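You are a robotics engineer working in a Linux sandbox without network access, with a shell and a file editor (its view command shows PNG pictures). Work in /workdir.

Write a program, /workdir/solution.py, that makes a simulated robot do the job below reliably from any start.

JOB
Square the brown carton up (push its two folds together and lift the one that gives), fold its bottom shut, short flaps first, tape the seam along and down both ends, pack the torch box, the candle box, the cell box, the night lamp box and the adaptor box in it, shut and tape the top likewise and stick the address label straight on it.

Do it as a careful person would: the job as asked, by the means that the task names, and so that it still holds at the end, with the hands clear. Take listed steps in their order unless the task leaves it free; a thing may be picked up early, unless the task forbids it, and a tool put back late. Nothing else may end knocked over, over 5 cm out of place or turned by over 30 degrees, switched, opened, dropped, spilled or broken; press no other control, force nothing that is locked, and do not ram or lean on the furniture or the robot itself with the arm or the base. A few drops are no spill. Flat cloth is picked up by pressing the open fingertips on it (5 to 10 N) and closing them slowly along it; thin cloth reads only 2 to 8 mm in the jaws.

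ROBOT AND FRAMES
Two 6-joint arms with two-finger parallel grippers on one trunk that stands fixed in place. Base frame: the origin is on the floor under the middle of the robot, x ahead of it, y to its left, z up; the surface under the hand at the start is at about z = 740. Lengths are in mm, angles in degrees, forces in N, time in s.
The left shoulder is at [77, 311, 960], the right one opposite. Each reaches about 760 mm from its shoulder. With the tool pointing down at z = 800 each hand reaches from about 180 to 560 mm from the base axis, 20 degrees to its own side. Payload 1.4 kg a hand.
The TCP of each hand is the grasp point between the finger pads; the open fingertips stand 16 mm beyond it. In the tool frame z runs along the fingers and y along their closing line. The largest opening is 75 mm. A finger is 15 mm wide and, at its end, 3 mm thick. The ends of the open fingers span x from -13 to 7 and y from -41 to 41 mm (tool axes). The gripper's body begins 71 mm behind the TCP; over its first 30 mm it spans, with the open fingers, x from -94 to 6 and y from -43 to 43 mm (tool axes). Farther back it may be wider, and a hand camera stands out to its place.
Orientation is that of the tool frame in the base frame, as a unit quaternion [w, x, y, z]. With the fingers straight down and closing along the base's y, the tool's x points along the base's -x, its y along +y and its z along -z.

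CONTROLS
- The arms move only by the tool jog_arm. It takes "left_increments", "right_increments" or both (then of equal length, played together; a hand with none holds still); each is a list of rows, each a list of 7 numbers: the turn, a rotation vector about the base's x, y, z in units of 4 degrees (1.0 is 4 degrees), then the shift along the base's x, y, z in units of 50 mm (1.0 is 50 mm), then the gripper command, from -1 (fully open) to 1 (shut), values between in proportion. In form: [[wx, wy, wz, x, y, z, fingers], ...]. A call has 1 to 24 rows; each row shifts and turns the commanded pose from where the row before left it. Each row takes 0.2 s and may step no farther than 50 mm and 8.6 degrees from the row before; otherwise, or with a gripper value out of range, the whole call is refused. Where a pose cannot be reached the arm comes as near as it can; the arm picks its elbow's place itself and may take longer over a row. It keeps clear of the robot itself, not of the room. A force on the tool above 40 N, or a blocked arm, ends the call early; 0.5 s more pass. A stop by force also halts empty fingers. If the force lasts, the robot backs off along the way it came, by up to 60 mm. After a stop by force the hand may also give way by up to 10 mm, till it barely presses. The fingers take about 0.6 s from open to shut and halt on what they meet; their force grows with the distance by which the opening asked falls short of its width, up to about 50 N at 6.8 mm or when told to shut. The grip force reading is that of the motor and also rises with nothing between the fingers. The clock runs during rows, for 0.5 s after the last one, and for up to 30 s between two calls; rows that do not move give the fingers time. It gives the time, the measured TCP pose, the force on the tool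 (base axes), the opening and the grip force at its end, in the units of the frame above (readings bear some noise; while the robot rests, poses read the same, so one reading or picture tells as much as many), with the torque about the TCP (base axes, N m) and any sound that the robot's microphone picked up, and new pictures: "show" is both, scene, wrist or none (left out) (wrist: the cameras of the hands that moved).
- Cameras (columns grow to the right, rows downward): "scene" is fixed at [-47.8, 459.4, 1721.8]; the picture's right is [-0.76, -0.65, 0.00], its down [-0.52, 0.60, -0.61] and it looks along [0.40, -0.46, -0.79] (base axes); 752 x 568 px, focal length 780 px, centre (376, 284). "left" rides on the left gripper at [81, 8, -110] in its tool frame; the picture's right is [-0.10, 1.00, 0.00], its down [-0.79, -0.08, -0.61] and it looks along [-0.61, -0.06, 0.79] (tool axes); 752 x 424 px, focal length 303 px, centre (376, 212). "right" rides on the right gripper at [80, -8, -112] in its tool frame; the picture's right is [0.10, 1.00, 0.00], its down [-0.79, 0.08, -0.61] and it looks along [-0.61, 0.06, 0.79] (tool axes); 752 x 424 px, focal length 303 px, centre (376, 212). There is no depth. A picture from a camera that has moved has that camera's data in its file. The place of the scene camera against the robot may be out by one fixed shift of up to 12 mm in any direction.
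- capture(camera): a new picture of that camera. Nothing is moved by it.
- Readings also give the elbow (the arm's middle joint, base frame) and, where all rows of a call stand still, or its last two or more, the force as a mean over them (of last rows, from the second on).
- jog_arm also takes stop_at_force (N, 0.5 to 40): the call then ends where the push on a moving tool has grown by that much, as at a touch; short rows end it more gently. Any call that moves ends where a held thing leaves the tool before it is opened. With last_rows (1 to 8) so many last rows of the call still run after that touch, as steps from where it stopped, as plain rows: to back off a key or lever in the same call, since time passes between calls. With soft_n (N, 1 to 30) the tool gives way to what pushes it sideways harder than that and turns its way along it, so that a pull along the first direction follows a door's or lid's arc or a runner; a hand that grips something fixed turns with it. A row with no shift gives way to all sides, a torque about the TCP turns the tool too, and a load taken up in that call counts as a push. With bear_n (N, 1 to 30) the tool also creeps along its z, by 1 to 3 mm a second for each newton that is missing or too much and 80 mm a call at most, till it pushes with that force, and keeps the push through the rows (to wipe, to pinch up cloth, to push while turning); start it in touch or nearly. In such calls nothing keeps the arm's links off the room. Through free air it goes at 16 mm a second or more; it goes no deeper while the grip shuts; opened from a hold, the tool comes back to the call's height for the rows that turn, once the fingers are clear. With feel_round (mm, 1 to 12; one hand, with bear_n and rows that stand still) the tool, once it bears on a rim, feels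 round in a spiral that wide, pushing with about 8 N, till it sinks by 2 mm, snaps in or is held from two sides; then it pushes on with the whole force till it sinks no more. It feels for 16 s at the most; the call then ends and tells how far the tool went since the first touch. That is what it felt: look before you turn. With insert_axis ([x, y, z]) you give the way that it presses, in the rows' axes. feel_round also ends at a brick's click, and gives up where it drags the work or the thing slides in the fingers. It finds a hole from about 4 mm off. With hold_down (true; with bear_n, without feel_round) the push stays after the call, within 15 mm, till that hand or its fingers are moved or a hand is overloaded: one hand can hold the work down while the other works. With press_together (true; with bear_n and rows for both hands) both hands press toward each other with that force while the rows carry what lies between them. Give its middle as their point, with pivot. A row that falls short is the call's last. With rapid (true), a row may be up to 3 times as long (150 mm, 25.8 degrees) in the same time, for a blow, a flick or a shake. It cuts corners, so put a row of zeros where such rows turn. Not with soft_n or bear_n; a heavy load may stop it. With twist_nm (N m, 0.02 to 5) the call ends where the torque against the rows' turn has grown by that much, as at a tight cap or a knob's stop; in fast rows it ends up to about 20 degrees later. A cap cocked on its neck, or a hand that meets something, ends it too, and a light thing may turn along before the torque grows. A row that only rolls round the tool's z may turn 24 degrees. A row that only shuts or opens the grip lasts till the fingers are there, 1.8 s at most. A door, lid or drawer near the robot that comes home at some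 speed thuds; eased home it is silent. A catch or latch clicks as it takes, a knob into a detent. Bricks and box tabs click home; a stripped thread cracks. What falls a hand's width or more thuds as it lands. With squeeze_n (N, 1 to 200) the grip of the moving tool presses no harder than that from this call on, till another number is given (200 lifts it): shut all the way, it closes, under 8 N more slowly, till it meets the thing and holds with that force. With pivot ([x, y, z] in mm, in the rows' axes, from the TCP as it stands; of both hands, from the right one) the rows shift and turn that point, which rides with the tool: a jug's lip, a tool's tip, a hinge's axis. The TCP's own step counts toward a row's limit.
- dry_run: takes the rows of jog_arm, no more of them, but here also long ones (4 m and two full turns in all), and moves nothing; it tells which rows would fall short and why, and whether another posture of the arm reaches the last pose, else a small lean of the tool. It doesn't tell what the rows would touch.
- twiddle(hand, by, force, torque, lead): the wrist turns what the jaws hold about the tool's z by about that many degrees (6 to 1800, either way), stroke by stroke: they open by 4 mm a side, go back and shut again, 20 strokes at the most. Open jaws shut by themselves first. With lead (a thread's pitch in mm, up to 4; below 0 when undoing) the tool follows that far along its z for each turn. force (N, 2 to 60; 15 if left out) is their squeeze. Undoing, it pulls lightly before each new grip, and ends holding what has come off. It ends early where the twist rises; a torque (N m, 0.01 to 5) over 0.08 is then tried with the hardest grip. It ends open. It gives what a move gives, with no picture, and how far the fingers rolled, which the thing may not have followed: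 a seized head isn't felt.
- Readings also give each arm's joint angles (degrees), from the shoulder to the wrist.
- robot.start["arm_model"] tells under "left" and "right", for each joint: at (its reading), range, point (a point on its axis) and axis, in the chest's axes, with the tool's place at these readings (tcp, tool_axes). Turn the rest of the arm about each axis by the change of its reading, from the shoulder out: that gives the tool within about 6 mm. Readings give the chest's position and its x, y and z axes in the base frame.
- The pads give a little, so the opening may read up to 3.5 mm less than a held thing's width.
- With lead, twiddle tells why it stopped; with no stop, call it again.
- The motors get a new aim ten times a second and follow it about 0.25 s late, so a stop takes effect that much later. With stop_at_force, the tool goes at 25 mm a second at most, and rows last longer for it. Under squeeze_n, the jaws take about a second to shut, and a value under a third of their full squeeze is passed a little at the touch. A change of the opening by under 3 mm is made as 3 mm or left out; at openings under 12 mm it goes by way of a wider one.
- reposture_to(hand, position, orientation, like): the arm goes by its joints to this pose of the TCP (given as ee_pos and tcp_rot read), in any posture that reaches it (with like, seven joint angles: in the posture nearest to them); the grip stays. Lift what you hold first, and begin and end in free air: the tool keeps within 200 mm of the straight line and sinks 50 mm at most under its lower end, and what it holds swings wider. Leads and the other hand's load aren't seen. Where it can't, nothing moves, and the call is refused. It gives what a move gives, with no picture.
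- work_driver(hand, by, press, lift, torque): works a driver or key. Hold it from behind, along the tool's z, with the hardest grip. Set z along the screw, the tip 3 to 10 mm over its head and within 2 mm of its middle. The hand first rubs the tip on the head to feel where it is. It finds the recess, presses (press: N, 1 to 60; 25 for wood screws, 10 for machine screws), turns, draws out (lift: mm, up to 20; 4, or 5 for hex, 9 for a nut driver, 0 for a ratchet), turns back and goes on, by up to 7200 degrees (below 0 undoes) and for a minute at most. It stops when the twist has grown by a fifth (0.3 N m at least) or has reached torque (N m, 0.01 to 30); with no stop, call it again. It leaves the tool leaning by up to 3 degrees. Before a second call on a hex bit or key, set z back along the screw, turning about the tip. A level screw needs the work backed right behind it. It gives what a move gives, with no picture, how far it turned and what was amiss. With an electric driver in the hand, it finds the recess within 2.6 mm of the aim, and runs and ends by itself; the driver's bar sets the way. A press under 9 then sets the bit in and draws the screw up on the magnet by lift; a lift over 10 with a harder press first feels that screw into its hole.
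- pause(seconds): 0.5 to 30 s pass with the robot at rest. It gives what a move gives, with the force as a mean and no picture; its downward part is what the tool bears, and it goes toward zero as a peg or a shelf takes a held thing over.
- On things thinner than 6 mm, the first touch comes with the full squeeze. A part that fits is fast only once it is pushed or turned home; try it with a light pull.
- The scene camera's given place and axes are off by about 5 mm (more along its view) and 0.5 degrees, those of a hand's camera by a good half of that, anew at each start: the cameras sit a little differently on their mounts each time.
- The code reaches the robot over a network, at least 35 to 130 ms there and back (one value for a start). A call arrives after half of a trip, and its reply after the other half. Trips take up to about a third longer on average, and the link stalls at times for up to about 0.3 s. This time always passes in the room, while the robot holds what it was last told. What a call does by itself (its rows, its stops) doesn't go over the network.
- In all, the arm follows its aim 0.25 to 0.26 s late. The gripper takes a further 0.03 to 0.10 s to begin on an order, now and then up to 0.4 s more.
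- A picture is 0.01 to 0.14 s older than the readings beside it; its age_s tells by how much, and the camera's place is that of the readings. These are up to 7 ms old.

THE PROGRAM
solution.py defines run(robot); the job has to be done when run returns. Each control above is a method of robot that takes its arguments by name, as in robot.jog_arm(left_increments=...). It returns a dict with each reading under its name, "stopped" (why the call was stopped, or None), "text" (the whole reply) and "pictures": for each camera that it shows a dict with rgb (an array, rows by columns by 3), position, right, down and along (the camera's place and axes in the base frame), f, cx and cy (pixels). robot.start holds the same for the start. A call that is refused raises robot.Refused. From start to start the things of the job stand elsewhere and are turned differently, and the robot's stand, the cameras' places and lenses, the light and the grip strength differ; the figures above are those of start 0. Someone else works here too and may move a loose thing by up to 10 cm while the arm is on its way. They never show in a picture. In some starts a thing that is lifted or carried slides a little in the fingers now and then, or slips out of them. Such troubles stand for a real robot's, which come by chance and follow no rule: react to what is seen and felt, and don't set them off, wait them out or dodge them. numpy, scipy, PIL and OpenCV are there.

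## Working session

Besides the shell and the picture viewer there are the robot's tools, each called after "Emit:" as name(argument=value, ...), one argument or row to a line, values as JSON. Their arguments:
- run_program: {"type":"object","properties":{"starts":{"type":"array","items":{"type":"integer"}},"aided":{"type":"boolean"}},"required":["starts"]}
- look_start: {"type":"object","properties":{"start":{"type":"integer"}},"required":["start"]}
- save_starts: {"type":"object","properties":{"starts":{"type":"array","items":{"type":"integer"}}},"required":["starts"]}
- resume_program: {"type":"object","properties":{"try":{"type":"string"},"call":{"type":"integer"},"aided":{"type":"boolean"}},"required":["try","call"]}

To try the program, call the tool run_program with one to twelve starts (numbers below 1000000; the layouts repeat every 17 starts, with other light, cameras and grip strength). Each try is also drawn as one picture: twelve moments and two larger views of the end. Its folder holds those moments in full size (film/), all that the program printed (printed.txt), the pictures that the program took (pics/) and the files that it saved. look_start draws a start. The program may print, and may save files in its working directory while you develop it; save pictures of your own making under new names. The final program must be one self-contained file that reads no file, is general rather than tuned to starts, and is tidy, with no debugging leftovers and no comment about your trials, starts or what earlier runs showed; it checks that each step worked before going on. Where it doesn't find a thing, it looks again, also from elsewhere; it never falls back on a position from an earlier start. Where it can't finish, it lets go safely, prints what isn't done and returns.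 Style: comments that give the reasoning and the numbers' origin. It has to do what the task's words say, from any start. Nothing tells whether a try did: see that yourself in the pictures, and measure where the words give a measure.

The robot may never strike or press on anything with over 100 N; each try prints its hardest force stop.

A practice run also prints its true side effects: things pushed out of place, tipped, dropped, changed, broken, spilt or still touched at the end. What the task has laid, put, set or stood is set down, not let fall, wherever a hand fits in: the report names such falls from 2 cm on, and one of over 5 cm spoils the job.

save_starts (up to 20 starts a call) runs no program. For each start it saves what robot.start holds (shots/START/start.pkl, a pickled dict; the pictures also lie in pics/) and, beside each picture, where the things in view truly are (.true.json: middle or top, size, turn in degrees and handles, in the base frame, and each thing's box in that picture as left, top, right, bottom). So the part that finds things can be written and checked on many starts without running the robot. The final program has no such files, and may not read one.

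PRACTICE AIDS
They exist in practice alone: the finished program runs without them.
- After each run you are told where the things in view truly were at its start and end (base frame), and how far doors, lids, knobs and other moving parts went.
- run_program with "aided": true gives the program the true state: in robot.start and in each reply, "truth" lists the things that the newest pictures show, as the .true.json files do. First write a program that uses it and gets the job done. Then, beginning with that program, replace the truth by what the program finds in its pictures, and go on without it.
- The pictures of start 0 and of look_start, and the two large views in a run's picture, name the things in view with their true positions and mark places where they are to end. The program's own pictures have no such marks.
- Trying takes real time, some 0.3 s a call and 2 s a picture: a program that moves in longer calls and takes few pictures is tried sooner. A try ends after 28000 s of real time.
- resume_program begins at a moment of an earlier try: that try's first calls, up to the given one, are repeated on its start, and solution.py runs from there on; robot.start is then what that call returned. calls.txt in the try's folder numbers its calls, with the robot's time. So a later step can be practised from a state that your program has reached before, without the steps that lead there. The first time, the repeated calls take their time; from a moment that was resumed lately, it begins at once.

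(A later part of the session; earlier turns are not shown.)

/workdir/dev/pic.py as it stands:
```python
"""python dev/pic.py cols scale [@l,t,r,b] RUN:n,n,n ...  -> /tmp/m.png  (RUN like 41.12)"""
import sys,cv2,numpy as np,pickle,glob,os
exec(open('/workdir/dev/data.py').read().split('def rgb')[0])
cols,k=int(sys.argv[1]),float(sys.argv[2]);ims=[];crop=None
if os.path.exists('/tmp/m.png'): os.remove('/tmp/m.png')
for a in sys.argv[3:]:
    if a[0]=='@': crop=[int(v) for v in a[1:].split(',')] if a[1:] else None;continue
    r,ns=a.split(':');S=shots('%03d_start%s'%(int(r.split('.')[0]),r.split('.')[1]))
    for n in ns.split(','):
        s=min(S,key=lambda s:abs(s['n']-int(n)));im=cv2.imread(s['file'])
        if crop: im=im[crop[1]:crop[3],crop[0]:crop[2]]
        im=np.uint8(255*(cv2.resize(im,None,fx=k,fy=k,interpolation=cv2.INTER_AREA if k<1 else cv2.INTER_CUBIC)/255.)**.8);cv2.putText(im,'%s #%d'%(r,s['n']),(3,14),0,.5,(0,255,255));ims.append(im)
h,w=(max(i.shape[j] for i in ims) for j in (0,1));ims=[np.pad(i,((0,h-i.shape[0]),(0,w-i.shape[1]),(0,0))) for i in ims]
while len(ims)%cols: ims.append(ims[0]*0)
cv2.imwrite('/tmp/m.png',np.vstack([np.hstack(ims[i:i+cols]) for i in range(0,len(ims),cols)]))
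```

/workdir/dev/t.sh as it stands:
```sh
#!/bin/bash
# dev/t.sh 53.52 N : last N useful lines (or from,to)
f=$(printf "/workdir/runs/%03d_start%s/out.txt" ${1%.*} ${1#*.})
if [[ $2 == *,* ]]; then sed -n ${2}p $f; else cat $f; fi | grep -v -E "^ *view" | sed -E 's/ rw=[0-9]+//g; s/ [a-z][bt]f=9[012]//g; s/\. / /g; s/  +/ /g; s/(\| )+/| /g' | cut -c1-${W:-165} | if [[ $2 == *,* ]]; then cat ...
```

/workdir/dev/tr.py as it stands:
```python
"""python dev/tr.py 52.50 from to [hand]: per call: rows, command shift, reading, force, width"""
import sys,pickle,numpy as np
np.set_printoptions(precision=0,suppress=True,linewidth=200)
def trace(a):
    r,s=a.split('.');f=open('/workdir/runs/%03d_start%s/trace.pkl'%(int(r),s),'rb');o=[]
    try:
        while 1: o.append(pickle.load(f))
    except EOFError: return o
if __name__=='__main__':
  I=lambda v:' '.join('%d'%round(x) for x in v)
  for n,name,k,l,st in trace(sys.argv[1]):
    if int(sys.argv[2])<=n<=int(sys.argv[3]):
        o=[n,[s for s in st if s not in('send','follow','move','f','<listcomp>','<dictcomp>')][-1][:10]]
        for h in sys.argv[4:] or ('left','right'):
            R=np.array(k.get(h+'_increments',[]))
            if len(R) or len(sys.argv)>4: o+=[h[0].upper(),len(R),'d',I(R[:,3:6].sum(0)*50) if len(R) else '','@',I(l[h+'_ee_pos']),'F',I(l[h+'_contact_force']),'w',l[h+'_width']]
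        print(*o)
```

```bash
cd /workdir; W=150 dev/t.sh 64.86 12,240 | grep -v "^ why" | grep -v "^ width"
```

```text
== 0 squaring the carton call 43 t=62 cpu=12
 see #48 carton 0.92 [287 -87 746.] -91.3 c 2.0 [0 0 0 0.] err [-1 -2 -0.] | [285, -4, 742] yaw -91.0 tilt 0 lw=2
 plan square up [ 17.5 -0.2 6.2 35.6 -39.9 116.5 161.1 5.5] risk 0.89
 plan stand the carton [430.3 37.9 -35.6] risk 1.10
 plan reach the candle box [ 3.8 2 4 0.1 576.8 251.5 -85.3] risk 1.20
 by left 0
 see #52 candle box 0.93 [297 192 755.] -8.2 err [-2 3 0.] -0.3 tilt 0
 plan reach the cell box [ 4.6 16.3 -0.2 0 361.5 334.5 31.5] risk 1.61
 by left 0
 see #64 cell box 0.94 [464 215 752.] 19.3 err [-1 2 0.] 0.2 tilt 0
 >> 68 stopped in row 5 (left hand): the held thing left the tool; the commanded pose is now the measured one
!! TROUBLE stopped in row 5 (left hand): the held thing left the tool; the commanded pose is now the measured one
 #71 [285, -4, 742] yaw -91.0 tilt 0 lw=2
 see #82 carton 0.95 [287 -88 745.] -90.7 c 1.3 [0 0 0 0.] err [-2 -2 -0.] | [285, -4, 742] yaw -91.0 tilt 0 lw=2
 plan square up [ 17 0.4 15.2 18.3 -38.8 154.8 179.5 -6.8] risk 0.86
 plan stand the carton [428.4 38.9 -35.5] risk 0.97
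 plan reach the candle box [ 3 9.3 5 0.1 359.7 376.4 -15.1] risk 1.83
 by left 0
 see #86 candle box 0.91 [576 251 755.] -85.8 err [-1 2 0.] 0.1 tilt 0
 plan reach the cell box [ -2.8 3.2 0.1 -0.4 376.7 244 27.9] risk 4.10
 plan drag the cell box [-70 -21.5 -61.2 -1.5] risk 0.29
 see #107 cell box 0.94 [436 266 752.] 19.3 err [-2 2 0.] 0.2 tilt 0
 plan reach the cell box [ -5.5 34.5 1.1 0.5 585.6 375.3 45.9] risk 1.28
 by left 0
 see #110 cell box 0.90 [437 269 752.] 18.9 err [-1 5 0.] -0.2 tilt 0
 plan reach the night lamp box [ 6.4 22.1 1.7 0.3 562 155.1 -92.3] risk 2.53
 by left 0
 see #123 night lamp box 0.93 [466 332 760.] 14.1 err [-0 2 0.] 0.0 tilt 0
 see #126 night lamp box 0.91 [466 334 760.] 14.2 err [-0 4 0.] 0.2 tilt 0
 >> 130 stopped in row 4 (left hand): the held thing left the tool; the commanded pose is now the measured one
!! TROUBLE stopped in row 4 (left hand): the held thing left the tool; the commanded pose is now the measured one
 #133 [285, -4, 742] yaw -91.0 tilt 0 lw=2
 see #141 carton 0.91 [286 -86 746.] -91.3 c 2.3 [0 0 0 0.] err [-2 -0 -0.] | [285, -4, 742] yaw -91.0 tilt 0 lw=2
 plan square up [ 17 0.2 11.3 14.2 -38.7 153.7 176 -7.9] risk 0.60
 plan stand the carton [430.7 37.7 -35.5] risk 0.96
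 plan reach the night lamp box [ 6.8 32.1 1.8 -0 501.6 393.1 9.8] risk 3.04
 by left 0
 see #145 night lamp box 0.91 [462 336 760.] 15.8 err [-0 4 0.] -0.2 tilt 0
 >> 149 stopped in row 4 (left hand): the held thing left the tool; the commanded pose is now the measured one
!! TROUBLE stopped in row 4 (left hand): the held thing left the tool; the commanded pose is now the measured one
 #152 [285, -4, 742] yaw -91.0 tilt 0 lw=2
!! TROUBLE in let_go something is in the hand's way
 see #164 carton 0.89 [287 -85 746.] -90.7 c 1.7 [0 0 0 0.] err [-2 1 -0.] | [285, -4, 742] yaw -91.0 tilt 0 lw=2
 plan square up [ 17.2 -1.1 13.4 29 -32.4 162.5 166.6 -5.5] risk 0.63
 plan stand the carton [429.8 37.9 -35.7] risk 0.96
 plan reach the night lamp box [ -5.7 27.7 -0.1 0.8 495.5 391.5 14.7] risk 2.59
 by left 0
 see #168 night lamp box 0.94 [486 325 760.] 17.7 err [-1 4 0.] 0.6 tilt 0
 see #171 night lamp box 0.95 [486 323 760.] 17.2 err [-1 2 0.] 0.2 tilt 0
 plan reach the adaptor box [ -5.4 18.7 0.1 -2.3 471.8 213 -7.7] risk 2.89
 by left 0
 see #185 adaptor box 0.94 [518 38 760.] 19.3 err [0 1 0.] -0.8 tilt 0
 plan slide the carton [63.3 -7.1 2.4 3.2 71.5 0.3] risk 0.06
 early [-1 1 1.]
 see #211 carton 0.97 [435 78 745.] -94.5 c 1.2 [0 0 0 0.] err [-1 0 -0.] | [437, 159, 742] yaw -94.0 tilt 0 lw=2
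 plan stand the carton [428.5 38.7 -35.6] risk 0.82
 plan reach the candle box [ -0.6 10.3 -6.2 -1.5 241.9 127.3 -96.6] risk 0.35
 by left 0
 see #215 candle box 0.91 [354 379 755.] -17.4 err [-2 2 0.] -0.5 tilt 0
 plan reach the night lamp box [ -8.8 32.9 -1.4 -0.2 257.3 252.5 -84.7] risk 0.39
 by left 0
 see #227 night lamp box 0.94 [499 391 760.] 14.9 err [0 2 0.] -0.1 tilt 0
 plan reach the adaptor box [ 1.6 12.2 -2 0.5 241.1 -32.5 -88.5] risk 0.59
 by left 0
 see #241 adaptor box 0.91 [607 216 760.] -4.8 err [-0 0 0.] 0.1 tilt 0
!! TROUBLE the adaptor box has been moved
 #242 [437, 159, 742] yaw -94.0 tilt 0 lw=2
 see #249 carton 0.95 [434 79 745.] -94.7 c 1.3 [0 0 0 0.] err [-1 1 -0.] | [437, 159, 742] yaw -94.0 tilt 0 lw=2
 plan stand the carton [428.8 38.5 -35.5] risk 0.81
 plan reach the adaptor box [ -3.5 29.7 -3.1 -0.2 240.6 -29.8 -89.4] risk 0.61
 by left 0
 see #253 adaptor box 0.90 [608 218 760.] -4.6 err [1 3 0.] 0.3 tilt 0
 plan square up [ 17 -0.8 15.9 26.5 -34.2] risk 0.06
 see #267 carton 0.96 [432 79 747.] -91.6 c 1.5 [-0 0 -0 3.] err [1 1 2.] | [429, 160, 742] yaw -91.0 tilt 0 lw=2
!! TROUBLE the carton has been moved
 #268 [429, 160, 742] yaw -91.0 tilt 0 lw=2
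 see #277 carton 0.95 [429 80 747.] -91.2 c 1.3 [-0 0 -0 3.] err [-3 1 2.] | [429, 160, 742] yaw -91.0 tilt 0 lw=2
 plan stand the carton [429.1 39.2 -35.4] risk 0.81
 plan square up [ 17 -5.2 6.5 28.2 -41.2] risk 0.10
 see #282 carton 0.95 [433 76 747.] -91.3 c 1.3 [-0 1 0 6.] err [ 1 -2 2.] | [429, 160, 742] yaw -91.0 tilt 0 lw=2
 slid [-124.1 6.7 5.6]
 pin -0.7 7.0 -0.1 2.8
 #292 [430, 160, 742] yaw -92.0 tilt 0 lw=2
 table 1.1 [-3.4 -2.2 7.8]
 meet [ 0.3 -4 1.2] [-2 -1.5 1.7]
 meet [ 0.3 -7.1 0.8] [-2.9 -7.7 8.3]
 13 [ 9 -9 -2.] 42.8 [ 1 -6 -3.] 2.5
 25 [13 -9 -1.] 42.8 [-0 -8 -2.] 2.7
 36 [ 9 -2 5.] 42.5 [ 2 -4 -3.] 2.7
 #307 [432, 172, 742] yaw -89.0 tilt 0 bbf=2 lw=35
 see #316 carton 0.94 [437 93 759.] -89.1 c 10.8 [-0 0 -0 3.] err [-1 1 2.] | [432, 172, 742] yaw -89.0 tilt 0 lw=10
 plan stand the carton [430.2 38.8 -35.3] risk 0.82
 plan reach the torch box [ 9.3 0 -4.4 -12 360.1 373.4 26.8] risk 2.17
 by left 0
 see #320 torch box 0.88 [237 348 759.] -22.6 err [-3 1 0.] 0.4 tilt 0
 plan square up [ 3.9 -7.8 0 43.8 -12.5] risk 0.22
 see #334 carton 0.95 [436 92 758.] -89.0 c 9.6 [ 2 0 -0 3.] err [-3 1 3.] | [432, 172, 742] yaw -89.0 tilt 0 lw=10
 24 [ 9 5 20.] 42.2 [ 0 -7 0.] 2.5
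 36 [ 4 3 14.] 42.5 [ 1 -5 -1.] 2.0
 49 [1 1 9.] 42.8 [ 0 -6 0.] 2.0
 62 [ 1 -2 -2.] 45.2 [ 0 -8 2.] 2.0
 75 [ 1 -1 -11.] 56.8 [ -1 -10 6.] 2.2
 87 [ 1 2 -6.] 64.9 [-1 -8 6.] 3.3
 100 [-3 4 7.] 62.6 [ 1 -2 9.] 3.9
 #348 [432, 179, 743] yaw -89.0 tilt 0 lw=102
 112 [-33 68 -18.] 65.3 [-2 -4 1.] 3.1
 see #357 carton 0.94 [442 206 810.] -91.3 c 59.8 [-0 0 -0 3.] err [-0 2 2.] | [438, 248, 742] yaw -91.0 tilt 0 lw=60
 see #362 carton 0.95 [441 205 809.] -90.9 c 58.4 [-0 0 -0 3.] err [-2 3 2.] | [438, 248, 742] yaw -91.0 tilt 0 lw=60
 plan stand the carton [430.3 38 -35.4] risk 0.81
 plan reach the torch box [ 10 18.4 -15.7 12 375 -130.7 -11.4] risk 1.18
 by left 0
 see #366 torch box 0.83 [360 384 759.] 9.3 err [-1 3 0.] 0.3 tilt 0
 see #369 torch box 0.86 [360 384 759.] 9.1 err [-1 3 0.] 0.1 tilt 0
 plan reach the cell box [ 10 40.2 -9.2 10.8 244 -115.9 -90.8] risk 4.18
 plan drag the cell box [15.2 1.8 0.9 46 ] risk 2.00
 see #390 cell box 0.94 [594 376 752.] 43.6 err [1 3 0.] -1.5 tilt 0
 plan reach the cell box [ 9.8 13.7 5.6 -8.9 342.6 -55.4 -37 ] risk 4.94
 plan drag the cell box [ 7.3 1.4 2.2 46.3] risk 2.02
 see #401 cell box 0.95 [594 373 752.] 44.0 err [2 0 0.] -1.0 tilt 0
 plan reach the cell box [ -9.3 18.3 3.1 12 253.1 -115.7 -87 ] risk 3.68
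 by left 0
 see #404 cell box 0.90 [591 380 752.] 44.6 err [-1 7 0.] -0.4 tilt 0
 plan square up [ 35.3 -21.6 0 45 -42 ] risk 27.50
!! TROUBLE no room to square up
 #417 [431, 268, 742] yaw -80.0 tilt 0 lw=36
 see #422 carton 0.95 [445 202 788.] -80.6 c 34.9 [-0 0 -0 3.] err [-1 2 2.] | [431, 268, 742] yaw -80.0 tilt 0 lw=36
 plan stand the carton [430.1 40.1 -35.5] risk 0.83
 plan square up [ 36.9 -24.2 0 45 -42 ] risk 1.50
 see #427 carton 0.90 [443 201 789.] -80.6 c 35.9 [ 0 0 -2 4.] err [-4 -1 2.] | [431, 268, 742] yaw -80.0 tilt 0 lw=36
 46 [ 3 2 22.] 42.8 [ 1 -5 1.] 2.5
 57 [ 3 -1 -1.] 43.9 [ 0 -8 3.] 2.0
 67 [ 0 1 -3.] 49.0 [-0 -8 5.] 2.1
 78 [-3 4 1.] 62.6 [-0 -8 4.] 2.5
 89 [-2 1 1.] 57.8 [-0 -6 10.] 2.4
 100 [-4 4 0.] 62.2 [-1 -4 11.] 2.3
 #440 [435, 275, 742] yaw -79.0 tilt 0 lw=99
 112 [-13 32 4.] 66.0 [-1 -2 5.] 2.3
 see #449 carton 0.93 [445 233 818.] -77.8 c 76.4 [-0 0 -0 3.] err [-2 5 2.] | [438, 252, 742] yaw -78.0 tilt 0 lw=78
 see #454 carton 0.96 [444 231 818.] -77.8 c 77.0 [-0 0 -0 3.] err [-2 2 2.] | [438, 252, 742] yaw -78.0 tilt 0 lw=78
 plan stand the carton [431.1 37.2 -35.9] risk 0.83
 plan square up [ 31.8 -18.2 0 45 -42 ] risk 0.50
 see #459 carton 0.95 [442 230 820.] -78.0 c 77.1 [-0 0 -1 4.] err [-3 2 3.] | [438, 252, 742] yaw -78.0 tilt 0 lw=78
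 88 [-2 2 6.] 56.8 [-2 -6 8.] 2.5
 100 [-4 5 6.] 61.5 [ 1 0 10.] 2.0
 #468 [439, 257, 742] yaw -77.0 tilt 0 lw=103
 >> 471 stopped in row 4 (right hand): the force on the tool passed its limit at 40 N (the readings are from after the stop); the commanded pose is no
!! TROUBLE stopped in row 4 (right hand): the force on the tool passed its limit at 40 N (the readings are from after the stop); the commanded pose is
 #474 [441, 247, 742] yaw -77.0 tilt 0 lw=132
 #477 [431, 252, 742] yaw -82.0 tilt 0 lw=83
END 0 squaring the carton: stopped in row 4 (right hand): the force on the tool passed its limit at 40 N (the readings are from after the stop); the c
```

```bash
cd /workdir; n=$(grep -n "^def push_open" src/h_carton.py | cut -d: -f1); sed -n "1,$((n-2))p" src/h_carton.py
```

```text
# ---------------------------------------------------------------------------------------------
# Squaring the carton up. It lies flat on one long wall. The hands push its two folds together,
# and the right one lifts its fold as that gives. Dead flat, the folds are in line and only jam;
# so it is first opened a little with the left hand on the ledge that shows of the lower layer.
# A row is the left hand's (lean, tilt, place) and the right one's (pitch, place).
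# ---------------------------------------------------------------------------------------------

LEDGE = -(DEPTH / 2 + FLAP)     # where the lower long flap ends, 4 mm beyond the short one on it
CAGE = 29.5, 51.0               # how far from the fold the fingertips lie on its two walls
BESIDE = 27.0                   # drawn out this far, the lower finger passes the fold by 1 cm
AJAR = 7.0                      # from this angle on, the folds give to a push
CRACKED = 36.0                  # any wider, and the upper layer meets the hand on the ledge
WALL_STOP = 135.0               # creases spring back by a third, so from here to square
# 20 N let the table's friction take the other hand's push. The tips' sloping end would slide off
# the ledge without a push ahead.
PINNING = vec(4, 0, -20)
SQUARING_BOUNDS = {False: ((17, -35, -20, -10, -42), (24, 15, 35, 45, -30)),    # flat
                   True: ((-15, -25, 0, -10, -42), (45, 25, 0, 45, 20))}        # ajar


def pin(bed, row, ahead, height):
    """Shut fingertips on the ledge, turned by 9 degrees so that their roots clear the rising flaps."""
    attitude = bed @ ry(-row[..., 0]) @ rx(row[..., 1]) @ rz(-99) @ DOWN
    return touching(attitude, place(bed, vec(LEDGE + ahead, row[..., 2], height)), DOWNWARD)


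def chock(bed, row, angle, out=0, height=0):
    """Shut fingertips on the table, against the lower fold. They lean away as its wall rises."""
    attitude = bed @ rx(-max(0, angle - 58)) @ ry(-row[..., 0]) @ rz(row[..., 1]) @ DOWN
    return touching(attitude, place(bed, vec(row[..., 4], LENGTH / 2 + 9 + out, height)), DOWNWARD)


def cage_width(angle):
    """The fingers open with the fold; held still, they would wedge on it."""
    return min(norm(vec(CAGE[1] - CAGE[0] * cos(max(angle, 55)), CAGE[0] * sin(max(angle, 55)))), FULL_OPENING)


def cage(bed, row, angle, out=0):
    """The lower finger lies on the rising wall, the upper one on the wall that it lifts."""
    pitch, along, steep = row[..., 3], row[..., 4], max(angle, 55)
    lean = atan2(CAGE[0] * sin(steep), CAGE[1] - CAGE[0] * cos(steep))
    point = vec(along, CAGE[0] * cos(steep) - LENGTH / 2 - WIDTH * cos(angle) - out * cos(angle / 2),
                max(7 * (angle > AJAR), 2 * CARD + WIDTH * sin(angle) + out * sin(angle / 2) - CAGE[0] * sin(steep)))
    spot = vec(10 * np.tanh(pitch / 5) - 3, -cage_width(angle) / 2, TIP)
    return bed @ shift(point) @ rx(lean) @ ry(-pitch) @ DOWN @ shift(-spot), spot


def crowding(bot, balls):
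    """The risk for a carton that takes up these balls. A box only costs the work of moving it."""
    return nearness(gaps(balls, bot.blocks("carton", *BOXES) + BODY).min(-1), 4) + sum(
        0.15 * above(-gaps(balls, bot.things[name].blocks()).min(-1), -12, 6) for name in BOXES if name in bot.things)


def make_room(bot, balls):
    for name in BOXES:
        if name in bot.things and gaps(balls, bot.things[name].blocks()).min() < 3:
            move_box(bot, name, balls)
            bot.rest("left")


def sweep(carton):
    """Balls that fill what the carton takes up while it is squared, in the frame of its bed.
    The hands push it up to 2 cm ahead."""
    left_hand = [vec(np.linspace(LEDGE, -LEDGE, 7), LENGTH / 2 + 25, 35, 15), vec((-20, 15, 50), LENGTH / 2 + 80, 45, 20)]
    return np.vstack([fill(carton.lying(shift(ahead, 0, 0), angle).blocks(), spacing) for angle, spacing, ahead
                      in ((2, 60, 0), (25, 120, 20), (45, 120, 20), (90, 250, 10), (WALL_STOP, 250, 0))] + left_hand)


def squaring_risk(bot, bed, start, rows):
    others, ajar = bot.blocks("carton"), start > AJAR
    best, play = ((0, 0, 0, 0, -15), (25, 25, 1, 20, 25)) if ajar else ((17, 0, 20, 0, -35), (2, 15, 20, 20, 20))
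    total = 0.02 * (((rows[:, :5] - best) / play) ** 2).sum(-1)
    for angle in (start, 50, 100, WALL_STOP) if ajar else (start, 25):
        tools, openings = {"right": cage(bed, rows, angle, BESIDE * (angle == start))[0]}, {"left": 0, "right": cage_width(angle)}
        if angle <= 100:
            tools["left"] = (chock(bed, rows, angle) if ajar else pin(bed, rows, -12 * (angle == start), CARD))[0]
        walls = [(bed @ pose, half) for pose, half in bot.things["carton"].lying(np.eye(4), angle).blocks()]
        pushes = {"left": (PINNING / (1 + (ajar or angle == start)), vec(0, 0, TIP))}
        total = total + 0.7 * bot.risk(tools, openings, others, walls, alone=angle > 100, pushes=pushes)
    # Afterwards a hand has to get at the flaps, between them and the robot's deck.
    total = total + (not ajar) * nearness(place(bed, (LEDGE, 0, 0))[..., 0] - 242, 10)
    return total + nearness(bot.table_margin(place_all(bed, vec(LEDGE - 12, (-20, 40), 0))), 5)


def slide_carton(bot, goal, room):
    """Draw the flat carton over the table with the fingertips of both hands pressed on it, after
    clearing its way and the balls of `room`."""
    carton = bot.things["carton"]
    bed, flat = carton.bed(), fill(carton.lying(np.eye(4), 2).blocks(), 40)
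    step = inverse(bed) @ goal

    def way(share, early):
        """Each of the two shifts and the turn may come early or late, to get round what is near."""
        done = share + early * min(share, 1 - share)
        return bed @ shift(origin(step) * done) @ rz(rotation_vector(step)[2] * done[..., 2])

    def passing(early):
        return np.concatenate([move_balls(way(share, early), flat) for share in np.linspace(0.2, 0.8, 5)], -2)

    early = least(lambda rows: crowding(bot, passing(rows)) + 0.02 * norm(rows), (-1,) * 3, (1,) * 3, 60, 3)[1]
    make_room(bot, np.vstack([passing(early), room]))

    def touches(rows, share):
        found = {}
        for hand, row in zip(HANDS, np.split(rows, 2, -1)):
            frame = way(share, early) @ shift(row[..., 0], -WIDTH / 2 - 120 * MIRROR[hand], 3 * CARD)
            found[hand] = touching(frame @ rz(row[..., 1]) @ ry(-row[..., 2]) @ DOWN, origin(frame), DOWNWARD, 40)
        return found

    def tools(rows, share, height=0):
        return {hand: raised(height) @ pose for hand, (pose, _) in touches(rows, share).items()}

    def risk(rows):
        return (sum(bot.risk(tools(rows, share), 40, bot.blocks("carton")) for share in (0, 0.5, 1))
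                + 0.03 * ((rows / ((50, 200, 20) * 2)) ** 2).sum(-1))

    rows = choose(risk, (-40, -110, -10) * 2, (90, 110, 35) * 2, "slide the carton", 500, 9)
    log("  early", early)  # DEBUG
    for hand, tool in tools(rows, 0, 30).items():
        bot.travel(hand, tool, opening=40)
    for before, share, force in ((0, 0, 0), (0, 0, 8), (0, 0.5, 8), (0.5, 1, 8), (0.5, 1, 3)):
        # The friction of card on the table is 0.4.
        drags = {hand: 0.4 * unit(origin(tools(rows, share)[hand] - tools(rows, before)[hand])) for hand in HANDS}
        bot.move(tools(rows, share), {hand: (force * (DOWNWARD + drags[hand]), spot)
                                      for hand, (_, spot) in touches(rows, share).items()}, 60)
    bot.move(tools(rows, 1, 40), speed=150)
    bot.things["carton"] = carton.lying(goal, 2)


def look_at_lying(bot):
    carton = bot.things["carton"]
    guesses = [carton.lying(carton.bed(), angle) for angle in (2, 20, 40, 60, 85)]
    return bot.look("carton", HANDS, carton_freedom(15, 0, 0), guesses)


def plan_squaring(bot):
    """The hands' row for the carton where it lies, after sliding it if they have no room there."""
    for bearable in (0.5, 0.9, 1.5, np.inf):
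        carton = look_at_lying(bot)
        bed, (low, high) = carton.bed(), SQUARING_BOUNDS[carton.corner > AJAR]

        def beds(rows):
            return bed @ shift(rows[..., 5], rows[..., 6], 0) @ rz(rows[..., 7])

        def risk(rows):
            return (squaring_risk(bot, beds(rows), 2, rows) + 0.05 * norm(rows[:, 5:] / (60, 60, 15))
                    + crowding(bot, move_balls(beds(rows), sweep(carton))))

        here = partial(squaring_risk, bot, bed, carton.corner)
        # Sliding presses it flat again, so once it has begun to open more is put up with.
        stay = carton.corner > AJAR or (least(here, low, high)[0] + crowding(bot, move_balls(bed, sweep(carton)))
                                        < bearable + (carton.corner > 4))
        goal = bed if stay else beds(choose(risk, low + (-200, -200, -30), high + (200, 200, 30), "square up", 600, 10))
        # Boxes are easier to get at now than when the carton stands next to them.
        room = np.vstack([move_balls(goal, sweep(carton)), work_place(bot, Carton(np.eye(4)))[1]])
        if stay:
            make_room(bot, room)
            return choose(here, low, high, "square up")
        slide_carton(bot, goal, room)


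def pin_ledge(bot, bed, row):
    """Feel for the table, slide in until the upper layer stops the fingertips, and go down.
    How far down they get tells what they are on. Gives how far ahead they are."""
    def feel(ahead, force):
        pose, spot = pin(bed, row, ahead, 0)
        bot.move({"left": pose}, {"left": (rotate(bed, force), spot)}, 40)
        return place(inverse(bed) @ bot.arm["left"].pose, spot) - (LEDGE, 0, 0)

    bot.settle({"left": pin(bed, row, -12, 8)[0]}, 2.5)
    table, height, edge = feel(-12, (0, 0, -8))[2], 7.0, 0.0
    for _ in range(3):
        bot.move({"left": pin(bed, row, edge - 10, table + height + 3)[0]}, speed=40)
        bot.settle({"left": pin(bed, row, edge - 8, table + height)[0]}, 1.0)
        bot.move({"left": pin(bed, row, edge + 3, table + height)[0]}, speed=20)
        log("  slid", place(inverse(bed) @ bot.arm["left"].pose, pin(bed, row, 0, 0)[1]))  # DEBUG
        reached, _, level = feel(edge + 5, (0.7, 0, -8)) - (0, 0, table)
        log("  pin", table, height, reached, level); peek(bot, "left")  # DEBUG
        if 1.4 < level < 5.2:
            return reached
        bot.move({"left": pin(bed, row, reached, table + 14)[0]}, speed=40)
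        height, edge = (height - 2.5, edge) if level > CARD else (height + 2, reached + 5)
    raise Trouble("the lower layer could not be pinned")


def raise_fold(bot, row, angles, inward, left_hand=None, bending=2.5):
    """Lift the caged fold through these angles, while the left hand does what `left_hand` gives
    for each: a pose and a push. The push down the wall keeps the fold in the fingers, and the one
    along the arc bends the creases. Gives what the latter has come to, or 0 if the fold has slipped."""
    carton = bot.things["carton"]
    bed = carton.bed()
    for angle in angles:
        pose, spot = cage(bed, row, angle)
        bot.arm["right"].opening = cage_width(angle - 5)
        poses, pushes = {"right": pose}, {"right": (rotate(bed @ rx(-angle), (0, inward(angle), bending)), spot)}
        if left_hand:
            poses["left"], pushes["left"] = left_hand(angle)
        done = bot.move(poses, pushes, 50)
        bot.things["carton"] = carton.lying(bed, angle)
        astray = rotate(inverse(bed @ rx(-angle)), place(bot.arm["right"].pose, spot) - place(pose, spot))
        log("  ", round(angle), astray.round(), bot.arm["right"].width, bot.arm["right"].force.round(), round(bending, 1)); angle == angles[-1] and peek(bot)  # DEBUG
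        if astray[1] > 18 or not done:
            return 0
        bending = np.clip(bending - 0.1 * astray[2], 2, 2.5 + angle / 25)    # the hand gives by 0.1 N a mm
    return bending


def meet_fold(bot, row):
    """Bring the lower finger under the fold."""
    carton, arm = bot.things["carton"], bot.arm["right"]
    bed, spot = carton.bed(), cage(np.eye(4), row, carton.corner)[1]

    def at(out, height=0):
        return raised(height) @ cage(bed, row, carton.corner, out)[0]

    bot.fingers("right", cage_width(carton.corner), squeeze=14, rows=1)     # so that the fold can open them
    bot.move({"right": at(BESIDE, 8)}, learn=0.8)
    if carton.corner > AJAR:
        bot.move({"right": at(18)}, speed=40)
        bot.move({"right": at(0)}, {"right": (rotate(bed, (0, 4, 0)), spot)}, 40)
        return
    # The flat fold is only 5 mm off the table, on which the rubber fingertip would stick.
    # So the finger feels for the table, and comes in just above it.
    bot.press("right", (at(BESIDE), spot), 2, 30)
    table = place(arm.pose - at(BESIDE), spot)[2]
    log("   table", table, arm.force)  # DEBUG
    bot.move({"right": at(BESIDE, table + 5)}, speed=40)
    bot.settle({"right": at(21, table + 2)}, 1.0)
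    bot.move({"right": at(11, table + 2)}, speed=25)
    log("   meet", rotate(inverse(bed), place(arm.pose - at(11, table), spot)), arm.force)  # DEBUG
    bot.move({"right": at(6, table)}, {"right": (rotate(bed, (0, 2.5, -0.5)), spot)}, 40)
    log("   meet", rotate(inverse(bed), place(arm.pose - at(6, table), spot)), arm.force)  # DEBUG


def leave_fold(bot, row, kept):
    """Let the walls spring back to the share of their angle that they keep, and take the hand off."""
    carton = bot.things["carton"]
    bed, rest = carton.bed(), kept * carton.corner
    bot.move({"right": [cage(bed, row, angle, 6)[0] for angle in np.linspace(carton.corner, rest - 4, 5)[1:]]
              + [raised(up) @ cage(bed, row, rest - 4, out)[0] for out, up in ((22, 0), (38, 3), (44, 25))]})
    bot.things["carton"] = carton.lying(bed, rest)


def crack_open(bot, row):
    bed = bot.things["carton"].bed()
    ahead = pin_ledge(bot, bed, row)
    pose, spot = pin(bed, row, ahead, CARD)
    bot.move({"left": pose}, {"left": (rotate(bed, PINNING), spot)}, 60)
    meet_fold(bot, row)
    if raise_fold(bot, row, (13, 25, CRACKED), lambda angle: 2 + angle / 20):
        bot.wait(5)
    leave_fold(bot, row, 0.38)
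    bot.move({"left": [pin(bed, row, ahead - 2, 8)[0], pin(bed, row, -15, 16)[0], pin(bed, row, -22, 70)[0]]})
```

```bash
cd /workdir; W=130 dev/t.sh 62.69 12,110 | grep -v "^ why" | grep -E "plan square|carton 0|^ [0-9]+ \[|^ #|==" | head -40; python dev/tr.py 64.86 346 353; python dev/tr.py 64.86 65 70 left;  python dev/tr.py 64.86 127 131 left; python dev/tr.py 64.86 146 156 left; python dev/pic.py 3 0.6 64.86:348,356,440,468,474,477
```

```text
== 0 squaring the carton call 43 t=61 cpu=12
 see #48 carton 0.92 [285 -78 746.] -90.9 c 2.0 [0 0 0 0.] err [-0 0 -0.] | [285, -4, 742] yaw -91.0 tilt 0 lw=2
 plan square up [ 17.1 -0.4 4.2 35.2 -39.8 115.8 157.5 5.3] risk 0.89
 #65 [285, -4, 742] yaw -91.0 tilt 0 lw=2
 see #73 carton 0.92 [285 -79 746.] -90.9 c 2.1 [0 0 0 0.] err [-1 -0 -0.] | [285, -4, 742] yaw -91.0 tilt 0 lw=2
 plan square up [ 17 1.7 10.2 -2.5 -39.6 149 181.5 -9.4] risk 0.87
 see #139 carton 0.97 [417 100 746.] -101.2 c 1.8 [0 0 0 0.] err [ 0 -0 -0.] | [430, 174, 742] yaw -101.0 tilt 0 lw=2
 #144 [430, 174, 742] yaw -101.0 tilt 0 lw=2
 see #151 carton 0.96 [417 101 747.] -101.2 c 2.3 [0 0 0 0.] err [ 0 0 -0.] | [430, 174, 742] yaw -101.0 tilt 0 lw=2
 plan square up [ 17.1 0.7 13.8 26.6 -33.1 11.5 -3.9 1.2] risk 0.47
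 see #200 carton 0.98 [426 97 746.] -100.9 c 1.9 [0 0 0 0.] err [-0 1 -0.] | [439, 169, 742] yaw -101.0 tilt 0 lw=2
 plan square up [ 17 1.4 -1.7 8.4 -39.1] risk 0.06
 see #205 carton 0.96 [429 96 746.] -101.3 c 1.4 [-0 0 -1 -1.] err [3 0 1.] | [439, 169, 742] yaw -101.0 tilt 0 lw=2
 #215 [442, 168, 742] yaw -102.0 tilt 0 lw=2
 13 [ 1 -14 -10.] 42.1 [ 1 -7 -2.] 2.5
 25 [ 5 -12 -14.] 42.1 [ 0 -8 -2.] 3.0
 36 [ 5 -3 -5.] 42.1 [-1 -6 -2.] 3.5
 #229 [445, 175, 742] yaw -100.0 tilt 0 bbf=3 lw=32
 see #238 carton 0.96 [434 105 756.] -100.7 c 9.8 [0 0 0 0.] err [ 1 2 -0.] | [445, 175, 742] yaw -100.0 tilt 0 lw=9
346 raise_fold L 4 d 0 10 -6 @ 416 299 751 F 1 1 12 w 0.0 R 4 d -14 19 -20 @ 416 74 901 F -1 -8 6 w 64.9
347 raise_fold L 4 d 4 11 -10 @ 415 302 748 F -2 -2 12 w 0.0 R 4 d -13 5 -32 @ 410 117 899 F 1 -2 9 w 62.6
349 push_open L 6 d 7 6 87 @ 418 321 794 F 1 -1 -1 w 0.0
350 travel L 11 d -97 19 294 @ 326 347 1093 F 2 1 2 w 0.0
351 raise_fold R 4 d 14 27 5 @ 383 103 834 F -2 -4 1 w 65.3
352 leave_fold R 15 d 38 -97 128 @ 416 7 948 F 0 1 -2 w 65.3
353 travel L 7 d 15 22 -3 @ 339 365 1090 F 1 0 2 w 0.0
65 settle L 4 d 4 6 -50 @ 461 220 758 F -1 -1 1 w 70.7
66 fingers L 7 d 0 0 0 @ 460 221 756 F 2 -1 2 w 47.9
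67 pick_box L 4 d 0 -5 58 @ 454 220 800 F 1 0 -3 w 47.9
68 travel L 8 d -109 119 -7 @ 402 299 857 F 1 -1 -1 w 35.7
69 anchor L 0 d  @ 402 299 857 F -3 0 0 w 23.8
70 anchor L 0 d  @ 402 299 857 F 0 0 0 w 11.9
127 settle L 3 d 11 5 -45 @ 467 338 773 F 0 0 1 w 70.0
128 settle L 1 d -2 0 -4 @ 465 338 770 F 1 0 0 w 70.0
129 fingers L 7 d 0 0 0 @ 464 338 767 F -2 0 1 w 49.3
130 pick_box L 4 d -3 -4 57 @ 456 336 816 F -2 0 0 w 23.1
131 anchor L 0 d  @ 456 337 816 F 0 0 0 w 11.2
146 settle L 4 d 22 7 -43 @ 460 339 769 F -2 -1 2 w 71.7
147 settle L 1 d -3 -1 -3 @ 459 339 767 F 0 -1 0 w 71.7
148 fingers L 7 d 0 0 0 @ 459 339 767 F -2 -1 1 w 49.0
149 pick_box L 4 d -14 -4 50 @ 446 336 812 F 2 0 0 w 36.0
150 anchor L 0 d  @ 446 337 812 F 1 -1 -1 w 24.1
151 anchor L 0 d  @ 446 337 812 F 2 0 0 w 11.9
153 travel L 1 d 13 3 -1 @ 459 338 812 F -2 0 2 w 0.0
154 settle L 3 d -4 1 -36 @ 470 339 793 F -2 -1 8 w 0.0
155 settle L 2 d -13 0 -12 @ 469 340 792 F -4 -1 12 w 0.0
156 settle L 1 d -10 -1 -10 @ 469 339 791 F -6 -1 18 w 0.0
```

View /tmp/m.png

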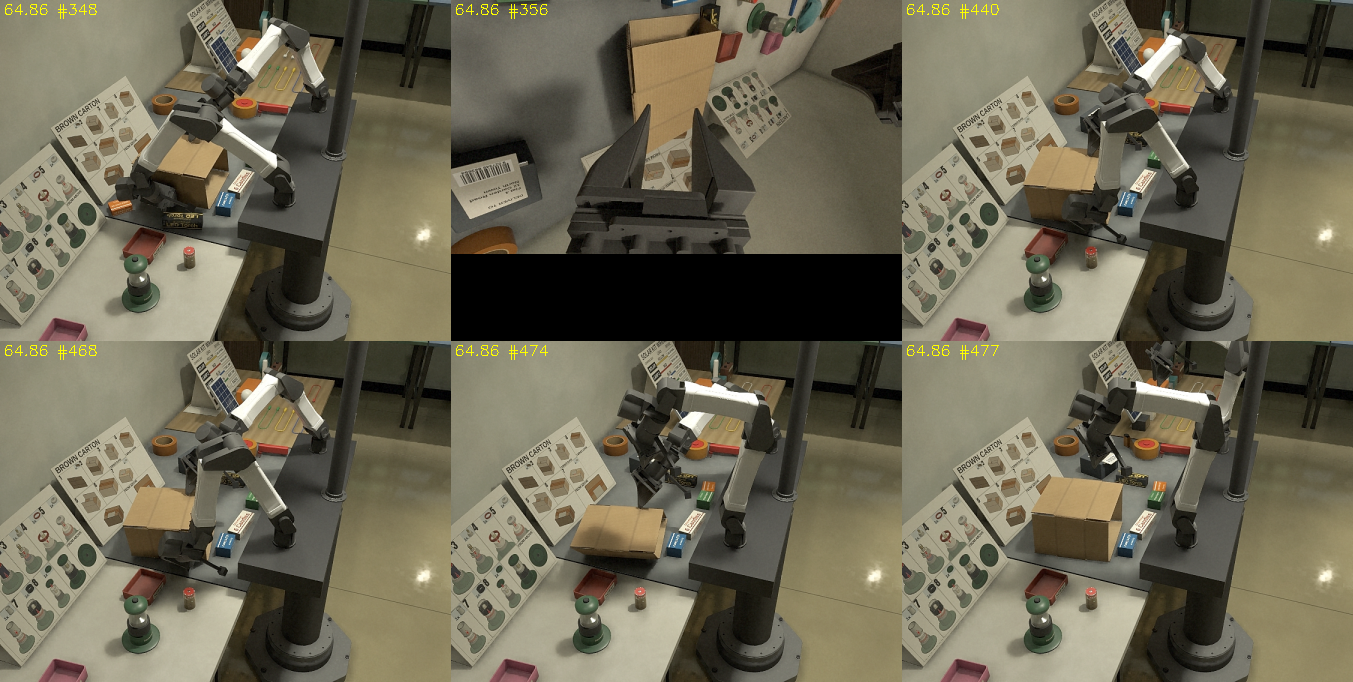

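```bash
cd /workdir; for f in runs/06[024]_start*/out.txt; do awk -v f=${f:5:12} '/plan square up/{p=$0} /^ +100 \[/{a=$0} /^ +112 \[/{b=$0; getline; c=$0; getline; s=f" "substr(p,17)" |"a" |"b" |"$0; gsub(/\. /," ",s); gsub(/\.\]/,"]",s); gsub(/ +/," ",s); gsub(/\/o[ut]*/,"",s); sub(/ risk [0-9.]+/,"",s); print s}' $f; done | cut -c1-175
```

```text
060_start68/ [ 3 -2.7 0 16.2 -15.2] | 100 [-5 4 1] 63.4 [-0 -2 9] 3.7 | 112 [-4 3 5] 66.6 [-0 -1 7] 3.5 | 135 [-2 -1 5] 73.9 [-1 -0 4] 2.5
060_start69/ [ 1.9 -1.1 0 32.8 -30.3] | 100 [-1 0 -3] 72.5 [-2 -4 12] 3.0 | 112 [-1 -1 7] 67.5 [-0 -1 6] 3.3 | 135 [-1 -2 -2] 74.0 [-2 -4 5] 2.2
060_start72/ [ 5 -3.1 0 26.8 -29.5] | 100 [-6 4 -2] 72.2 [-2 -5 12] 4.4 | 112 [-5 2 8] 67.3 [-1 -2 7] 3.5 | 135 [-2 -2 6] 74.1 [-2 -4 2] 2.0
060_start73/ [ 3.5 5.1 0 9.5 -20.5] | 100 [-4 2 -4] 71.4 [-3 -6 12] 3.8 | 112 [-2 1 7] 66.9 [-5 -0 7] 3.5 | 135 [-2 -3 3] 73.3 [-4 -3 4] 2.1
060_start76/ [ 3.4 5.1 0 4.5 -16 ] | 100 [-3 2 4] 65.9 [ 0 -1 9] 4.3 | 112 [-1 2 7] 66.4 [-2 -1 6] 3.5 | 135 [-1 -2 4] 73.8 [-6 -3 3] 2.2
060_start77/ [ 14.4 10.7 0 1.2 -19.7] | 100 [-3 3 4] 61.9 [-3 -3 9] 4.1 | 112 [-2 3 8] 65.9 [-3 -1 5] 3.5 | 135 [-1 -1 2] 73.3 [-4 -3 3] 2.1
060_start78/ [ 6.1 6.5 0 0.6 -15.9] | 100 [-2 2 6] 64.8 [-4 -1 10] 3.5 | 112 [-2 2 7] 65.2 [-0 1 6] 2.8 | 135 [-2 -0 2] 73.4 [-4 -0 3] 2.0
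060_start79/ [ 3 5.3 0 9.9 -22.3] | 100 [-0 1 9] 62.9 [0 0 8] 3.9 | 112 [0 2 7] 66.3 [-1 0 6] 3.0 | 135 [-1 -1 4] 73.4 [-4 -3 3] 2.0
062_start68/ [ 6.8 -6.1 0 16 0.8] | 100 [ -4 -7 -30] 75.0 [-10 -21 24] 3.4 | 112 [-14 19 -4] 66.1 [-3 -4 3] 3.5 | view right 1.00 [-200.9 -241.8 321.5] [ 15 -19 109 58 101 -27
062_start68/ [ 5.5 6.6 0 19 -27.7] | 100 [-7 4 0] 61.5 [-2 -3 9] 3.9 | 112 [-6 4 3] 65.7 [-1 -1 6] 3.5 | 135 [-4 0 3] 73.3 [-2 -1 2] 2.9
062_start69/ [ 12.9 -3.3 0 33.6 -24.6] | 100 [1 1 3] 63.8 [-2 -5 11] 3.1 | 112 [1 1 6] 66.8 [-1 -3 7] 2.8 | 135 [ 2 1 -7] 73.2 [-3 -7 4] 2.0
062_start76/ [ 3.7 5.2 0 0.8 -16.9] | 100 [-0 3 2] 69.8 [-0 -3 12] 3.1 | 112 [0 3 7] 66.2 [-3 -1 6] 2.9 | 135 [-0 -0 1] 73.6 [-5 -4 3] 2.0
062_start77/ [ 4 5.4 0 4.4 -18.3] | 100 [-4 3 2] 69.1 [-2 -3 9] 3.7 | 112 [-2 3 5] 66.6 [-3 -0 6] 3.5 | 135 [-2 1 3] 73.9 [-2 -1 3] 2.6
062_start78/ [ 7.2 7 0 -0 -17.2] | 100 [-0 2 6] 65.2 [ 0 0 10] 3.6 | 112 [-0 1 6] 67.7 [-3 -0 6] 2.9 | 135 [ 1 -1 4] 74.2 [-0 1 2] 2.0
062_start80/ [ 2.9 4.7 0 10.7 -20.6] | 100 [-6 1 -2] 72.5 [-3 -5 10] 4.0 | 112 [-5 1 7] 72.2 [-0 2 6] 3.5 | 135 [-4 2 -5] 72.9 [-5 -5 4] 2.0
062_start81/ [ 6.2 6.3 0 4.6 -18.5] | 100 [-2 3 -2] 74.4 [-3 -4 10] 4.0 | 112 [-1 1 9] 67.6 [-1 -0 7] 3.5 | 135 [-1 -2 6] 74.1 [-3 0 4] 2.0
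062_start82/ [ 9.5 -0.4 0 9 -17.3] | 100 [-3 3 -1] 72.4 [-2 -5 9] 3.7 | 112 [-2 1 8] 66.8 [-2 -0 7] 3.5 | 135 [-0 -2 6] 73.5 [-4 -0 2] 2.0
062_start83/ [ 11.8 9.2 0 5.4 -17.8] | 100 [-1 2 -1] 73.6 [ 3 -5 12] 4.2 | 112 [-1 -1 3] 67.5 [-1 1 6] 3.5 | 135 [-1 -2 6] 73.9 [-4 -1 2] 2.4
062_start84/ [ 15.9 12.6 0 14.1 -22.2] | 100 [ 1 1 13] 61.4 [ 1 -2 7] 4.6 | 112 [-2 3 7] 66.1 [2 2 6] 3.4 | 135 [-3 2 -3] 73.3 [-3 -3 6] 2.0
064_start86/ [ 3.9 -7.8 0 43.8 -12.5] | 100 [-3 4 7] 62.6 [ 1 -2 9] 3.9 | 112 [-33 68 -18] 65.3 [-2 -4 1] 3.1 | view right 1.00 [-222.5 -215.5 318.4] [ 34 4 100 45 59 47]
064_start86/ [ 36.9 -24.2 0 45 -42 ] | 100 [-4 4 0] 62.2 [-1 -4 11] 2.3 | 112 [-13 32 4] 66.0 [-1 -2 5] 2.3 | view right 1.00 [-248.9 -243.9 344 ] [ 43 3 108 11 50 76]
064_start87/ [ 3.4 4.8 0 7.5 -19.9] | 100 [-1 0 -1] 65.1 [-4 -4 11] 3.2 | 112 [-1 0 5] 66.9 [-3 -1 7] 3.3 | 135 [-2 -1 2] 73.5 [-6 -4 3] 2.1
064_start88/ [ 3.6 5.9 0 10.5 -21.9] | 100 [ 2 1 10] 62.4 [ 2 -0 10] 4.8 | 112 [ 1 2 10] 66.8 [-2 -1 6] 3.5 | 135 [ 1 -2 4] 74.1 [-3 -2 3] 2.0
064_start89/ [ 3.2 -1 0 3.3 -15.8] | 100 [-1 0 9] 65.4 [ 2 1 10] 4.1 | 112 [-0 1 8] 66.1 [-3 -1 6] 3.2 | 135 [-0 3 -7] 73.3 [-4 -6 4] 2.0
064_start90/ [ 3.3 5.1 0 10.4 -19.7] | 100 [-4 1 1] 67.7 [-2 -3 11] 4.1 | 112 [-3 -0 6] 67.0 [-2 -1 7] 3.5 | 135 [-1 -3 4] 73.6 [-5 -3 4] 2.2
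064_start91/ [ 8.4 5.7 0 0.1 -17.1] | 100 [-5 -0 3] 67.8 [-4 -2 12] 3.2 | 112 [-2 0 8] 68.4 [-2 0 7] 2.9 | 135 [-2 3 -6] 73.8 [-4 -4 5] 2.0
064_start92/ [ 11.4 10.2 0 6.8 -18.6] | 100 [ 6 -6 -25] 75.2 [ -1 -16 18] 4.8 | 112 [-10 27 -3] 65.4 [ 0 -2 0] 3.5 | view right 1.00 [-216.5 -242.6 365.8] [ -3 -19 107 51 102 
064_start92/ [-0.8 1.3 0 2 -9 ] | 100 [-3 3 0] 68.4 [-3 -3 11] 3.5 | 112 [-1 4 10] 67.3 [0 0 7] 3.5 | 135 [-2 1 3] 73.7 [-2 -1 2] 2.0
064_start95/ [ 8.3 7.6 0 0.3 -16.4] | 100 [-1 2 -3] 69.9 [-4 -3 11] 3.7 | 112 [0 1 8] 68.1 [-1 0 7] 3.5 | 135 [ 1 -2 5] 73.7 [-0 1 3] 2.0
064_start96/ [ 2.8 4 0 10.3 -23.3] | 100 [-5 1 2] 69.9 [-3 -4 11] 4.1 | 112 [-5 1 8] 66.6 [-1 -0 5] 3.5 | 135 [-4 -1 2] 74.0 [-4 -2 4] 2.0
```

```bash
cd /workdir; W=150 dev/t.sh 64.87 260,300 | grep -v "^ width"; python dev/tr.py 64.87 523 568 | cut -c1-100 | grep -v anchor
```

```text
== 10 packing the adaptor box call 516 t=755 cpu=84
 see #519 adaptor box 0.93 [642 -31 760.] 74.1 err [2 0 0.] 0.5 tilt 0
 plan reach the adaptor box [ 1.2 45.7 -3.1 -6.4 387.2 -98.5 6.2] risk 0.54
 why risk150:-98 | |
 by right 0
 see #523 adaptor box 0.89 [681 -65 760.] 73.1 err [3 7 0.] 1.5 tilt 0
!! TROUBLE the adaptor box has been moved
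 #524 [473, 123, 792] yaw -28.0 tilt 90 lw=87
 see #531 carton 0.95 [443 53 792.] -28.0 c 92.4 [-1 -1 0 1.] err [ 1 1 -0.] | [473, 123, 792] yaw -28.0 tilt 90 lw=87
 see #535 adaptor box 0.93 [682 -70 760.] 72.4 err [4 3 0.] 0.8 tilt 0
 plan reach the adaptor box [ -0.8 45.1 -19.4 -12 385.6 -99.3 29.3] risk 1.40
 why risk150:-99 | palm:5 | palm:5 | |
 by right 0
 see #539 adaptor box 0.87 [681 -67 760.] 72.2 err [2 6 0.] 0.6 tilt 0
!! TROUBLE something is in the hand's way
 #541 [473, 123, 792] yaw -28.0 tilt 90 lw=87
 see #548 carton 0.97 [442 53 792.] -28.3 c 93.0 [-2 -1 2 1.] err [-0 2 -1.] | [473, 123, 792] yaw -28.0 tilt 90 lw=87
 see #552 adaptor box 0.93 [686 -71 760.] 73.0 err [4 1 0.] -0.6 tilt 0
 plan reach the adaptor box [ 10 37.3 20 12 355.2 -83.9 -34.7] risk 2.18
 why risk150:-84 risk4:1 | palm:6 | |
 by right 90
 see #556 adaptor box 0.91 [684 -69 760.] -16.5 err [2 3 0.] -0.2 tilt 0
!! TROUBLE the adaptor box was missed
 #562 [473, 123, 792] yaw -28.0 tilt 90 lw=87
 >> 567 heard: crack
 see #570 carton 0.90 [442 54 792.] -28.2 c 92.2 [-1 58 2 2.] err [ 0 2 -0.] | [473, 123, 792] yaw -28.0 tilt 90 lw=87
 see #574 adaptor box 0.32 [758 -62 760.] -0.6 err [ 421 277 -304.] -30.2 tilt 1
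 see #577 adaptor box 0.53 [847 -67 760.] 88.1 err [ 510 272 -304.] -31.6 tilt 1
525 free_hand R 5 d -13 -25 56 @ 612 -76 860 F 1 0 0 w 72.3
526 travel R 13 d -280 -258 229 @ 335 -339 1100 F 1 0 2 w 72.3
527 travel L 11 d 18 -145 3 @ 348 192 1101 F 2 -1 3 w 0.0
528 travel R 10 d 10 237 -64 @ 340 -102 1038 F 1 0 2 w 0.0
532 travel R 10 d -9 -236 68 @ 334 -337 1097 F 1 -1 1 w 0.0
533 travel L 11 d 299 -207 -133 @ 639 -14 972 F -7 4 0 w 0.0
536 travel L 14 d -317 353 130 @ 334 338 1098 F 2 1 1 w 0.0
537 travel R 14 d 321 247 -292 @ 655 -93 815 F -4 -1 1 w 72.3
540 settle R 3 d 11 16 -43 @ 669 -92 788 F -12 -4 9 w 72.3
542 free_hand R 6 d -18 -34 73 @ 648 -105 832 F 5 2 0 w 72.3
543 travel R 13 d -316 -229 259 @ 332 -341 1097 F 2 0 1 w 72.3
544 travel L 11 d -9 -168 -77 @ 319 170 1021 F -2 2 -1 w 0.0
545 travel R 7 d 4 213 -48 @ 332 -125 1051 F 0 -2 0 w 0.0
549 travel R 7 d -2 -214 52 @ 334 -338 1095 F 0 0 0 w 0.0
550 travel L 11 d 352 -177 -48 @ 667 -8 976 F 0 0 1 w 0.0
553 travel L 15 d -342 345 125 @ 329 339 1097 F 2 1 1 w 0.0
554 travel R 17 d 329 255 -293 @ 666 -80 818 F -9 -3 1 w 75.0
557 settle R 3 d 16 7 -39 @ 681 -75 781 F -6 -1 3 w 75.0
558 settle R 1 d 0 -2 -7 @ 683 -75 781 F -4 -2 3 w 75.0
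559 settle R 1 d -3 0 -6 @ 684 -75 780 F 0 1 3 w 75.0
560 settle R 1 d -4 -2 -9 @ 686 -74 779 F 0 0 5 w 75.0
561 fingers R 7 d 0 0 0 @ 686 -74 779 F 0 -1 4 w 73.8
563 fingers R 5 d 0 0 0 @ 686 -74 779 F -1 0 5 w 73.8
564 free_hand R 6 d -8 -1 85 @ 659 -82 817 F 6 2 0 w 73.2
565 travel R 16 d -331 -255 266 @ 333 -339 1098 F 1 -1 0 w 73.2
566 travel L 12 d -31 -152 -39 @ 297 185 1058 F 2 0 2 w 0.0
567 travel R 11 d -15 244 -5 @ 316 -94 1092 F 2 -1 0 w 55.2
```

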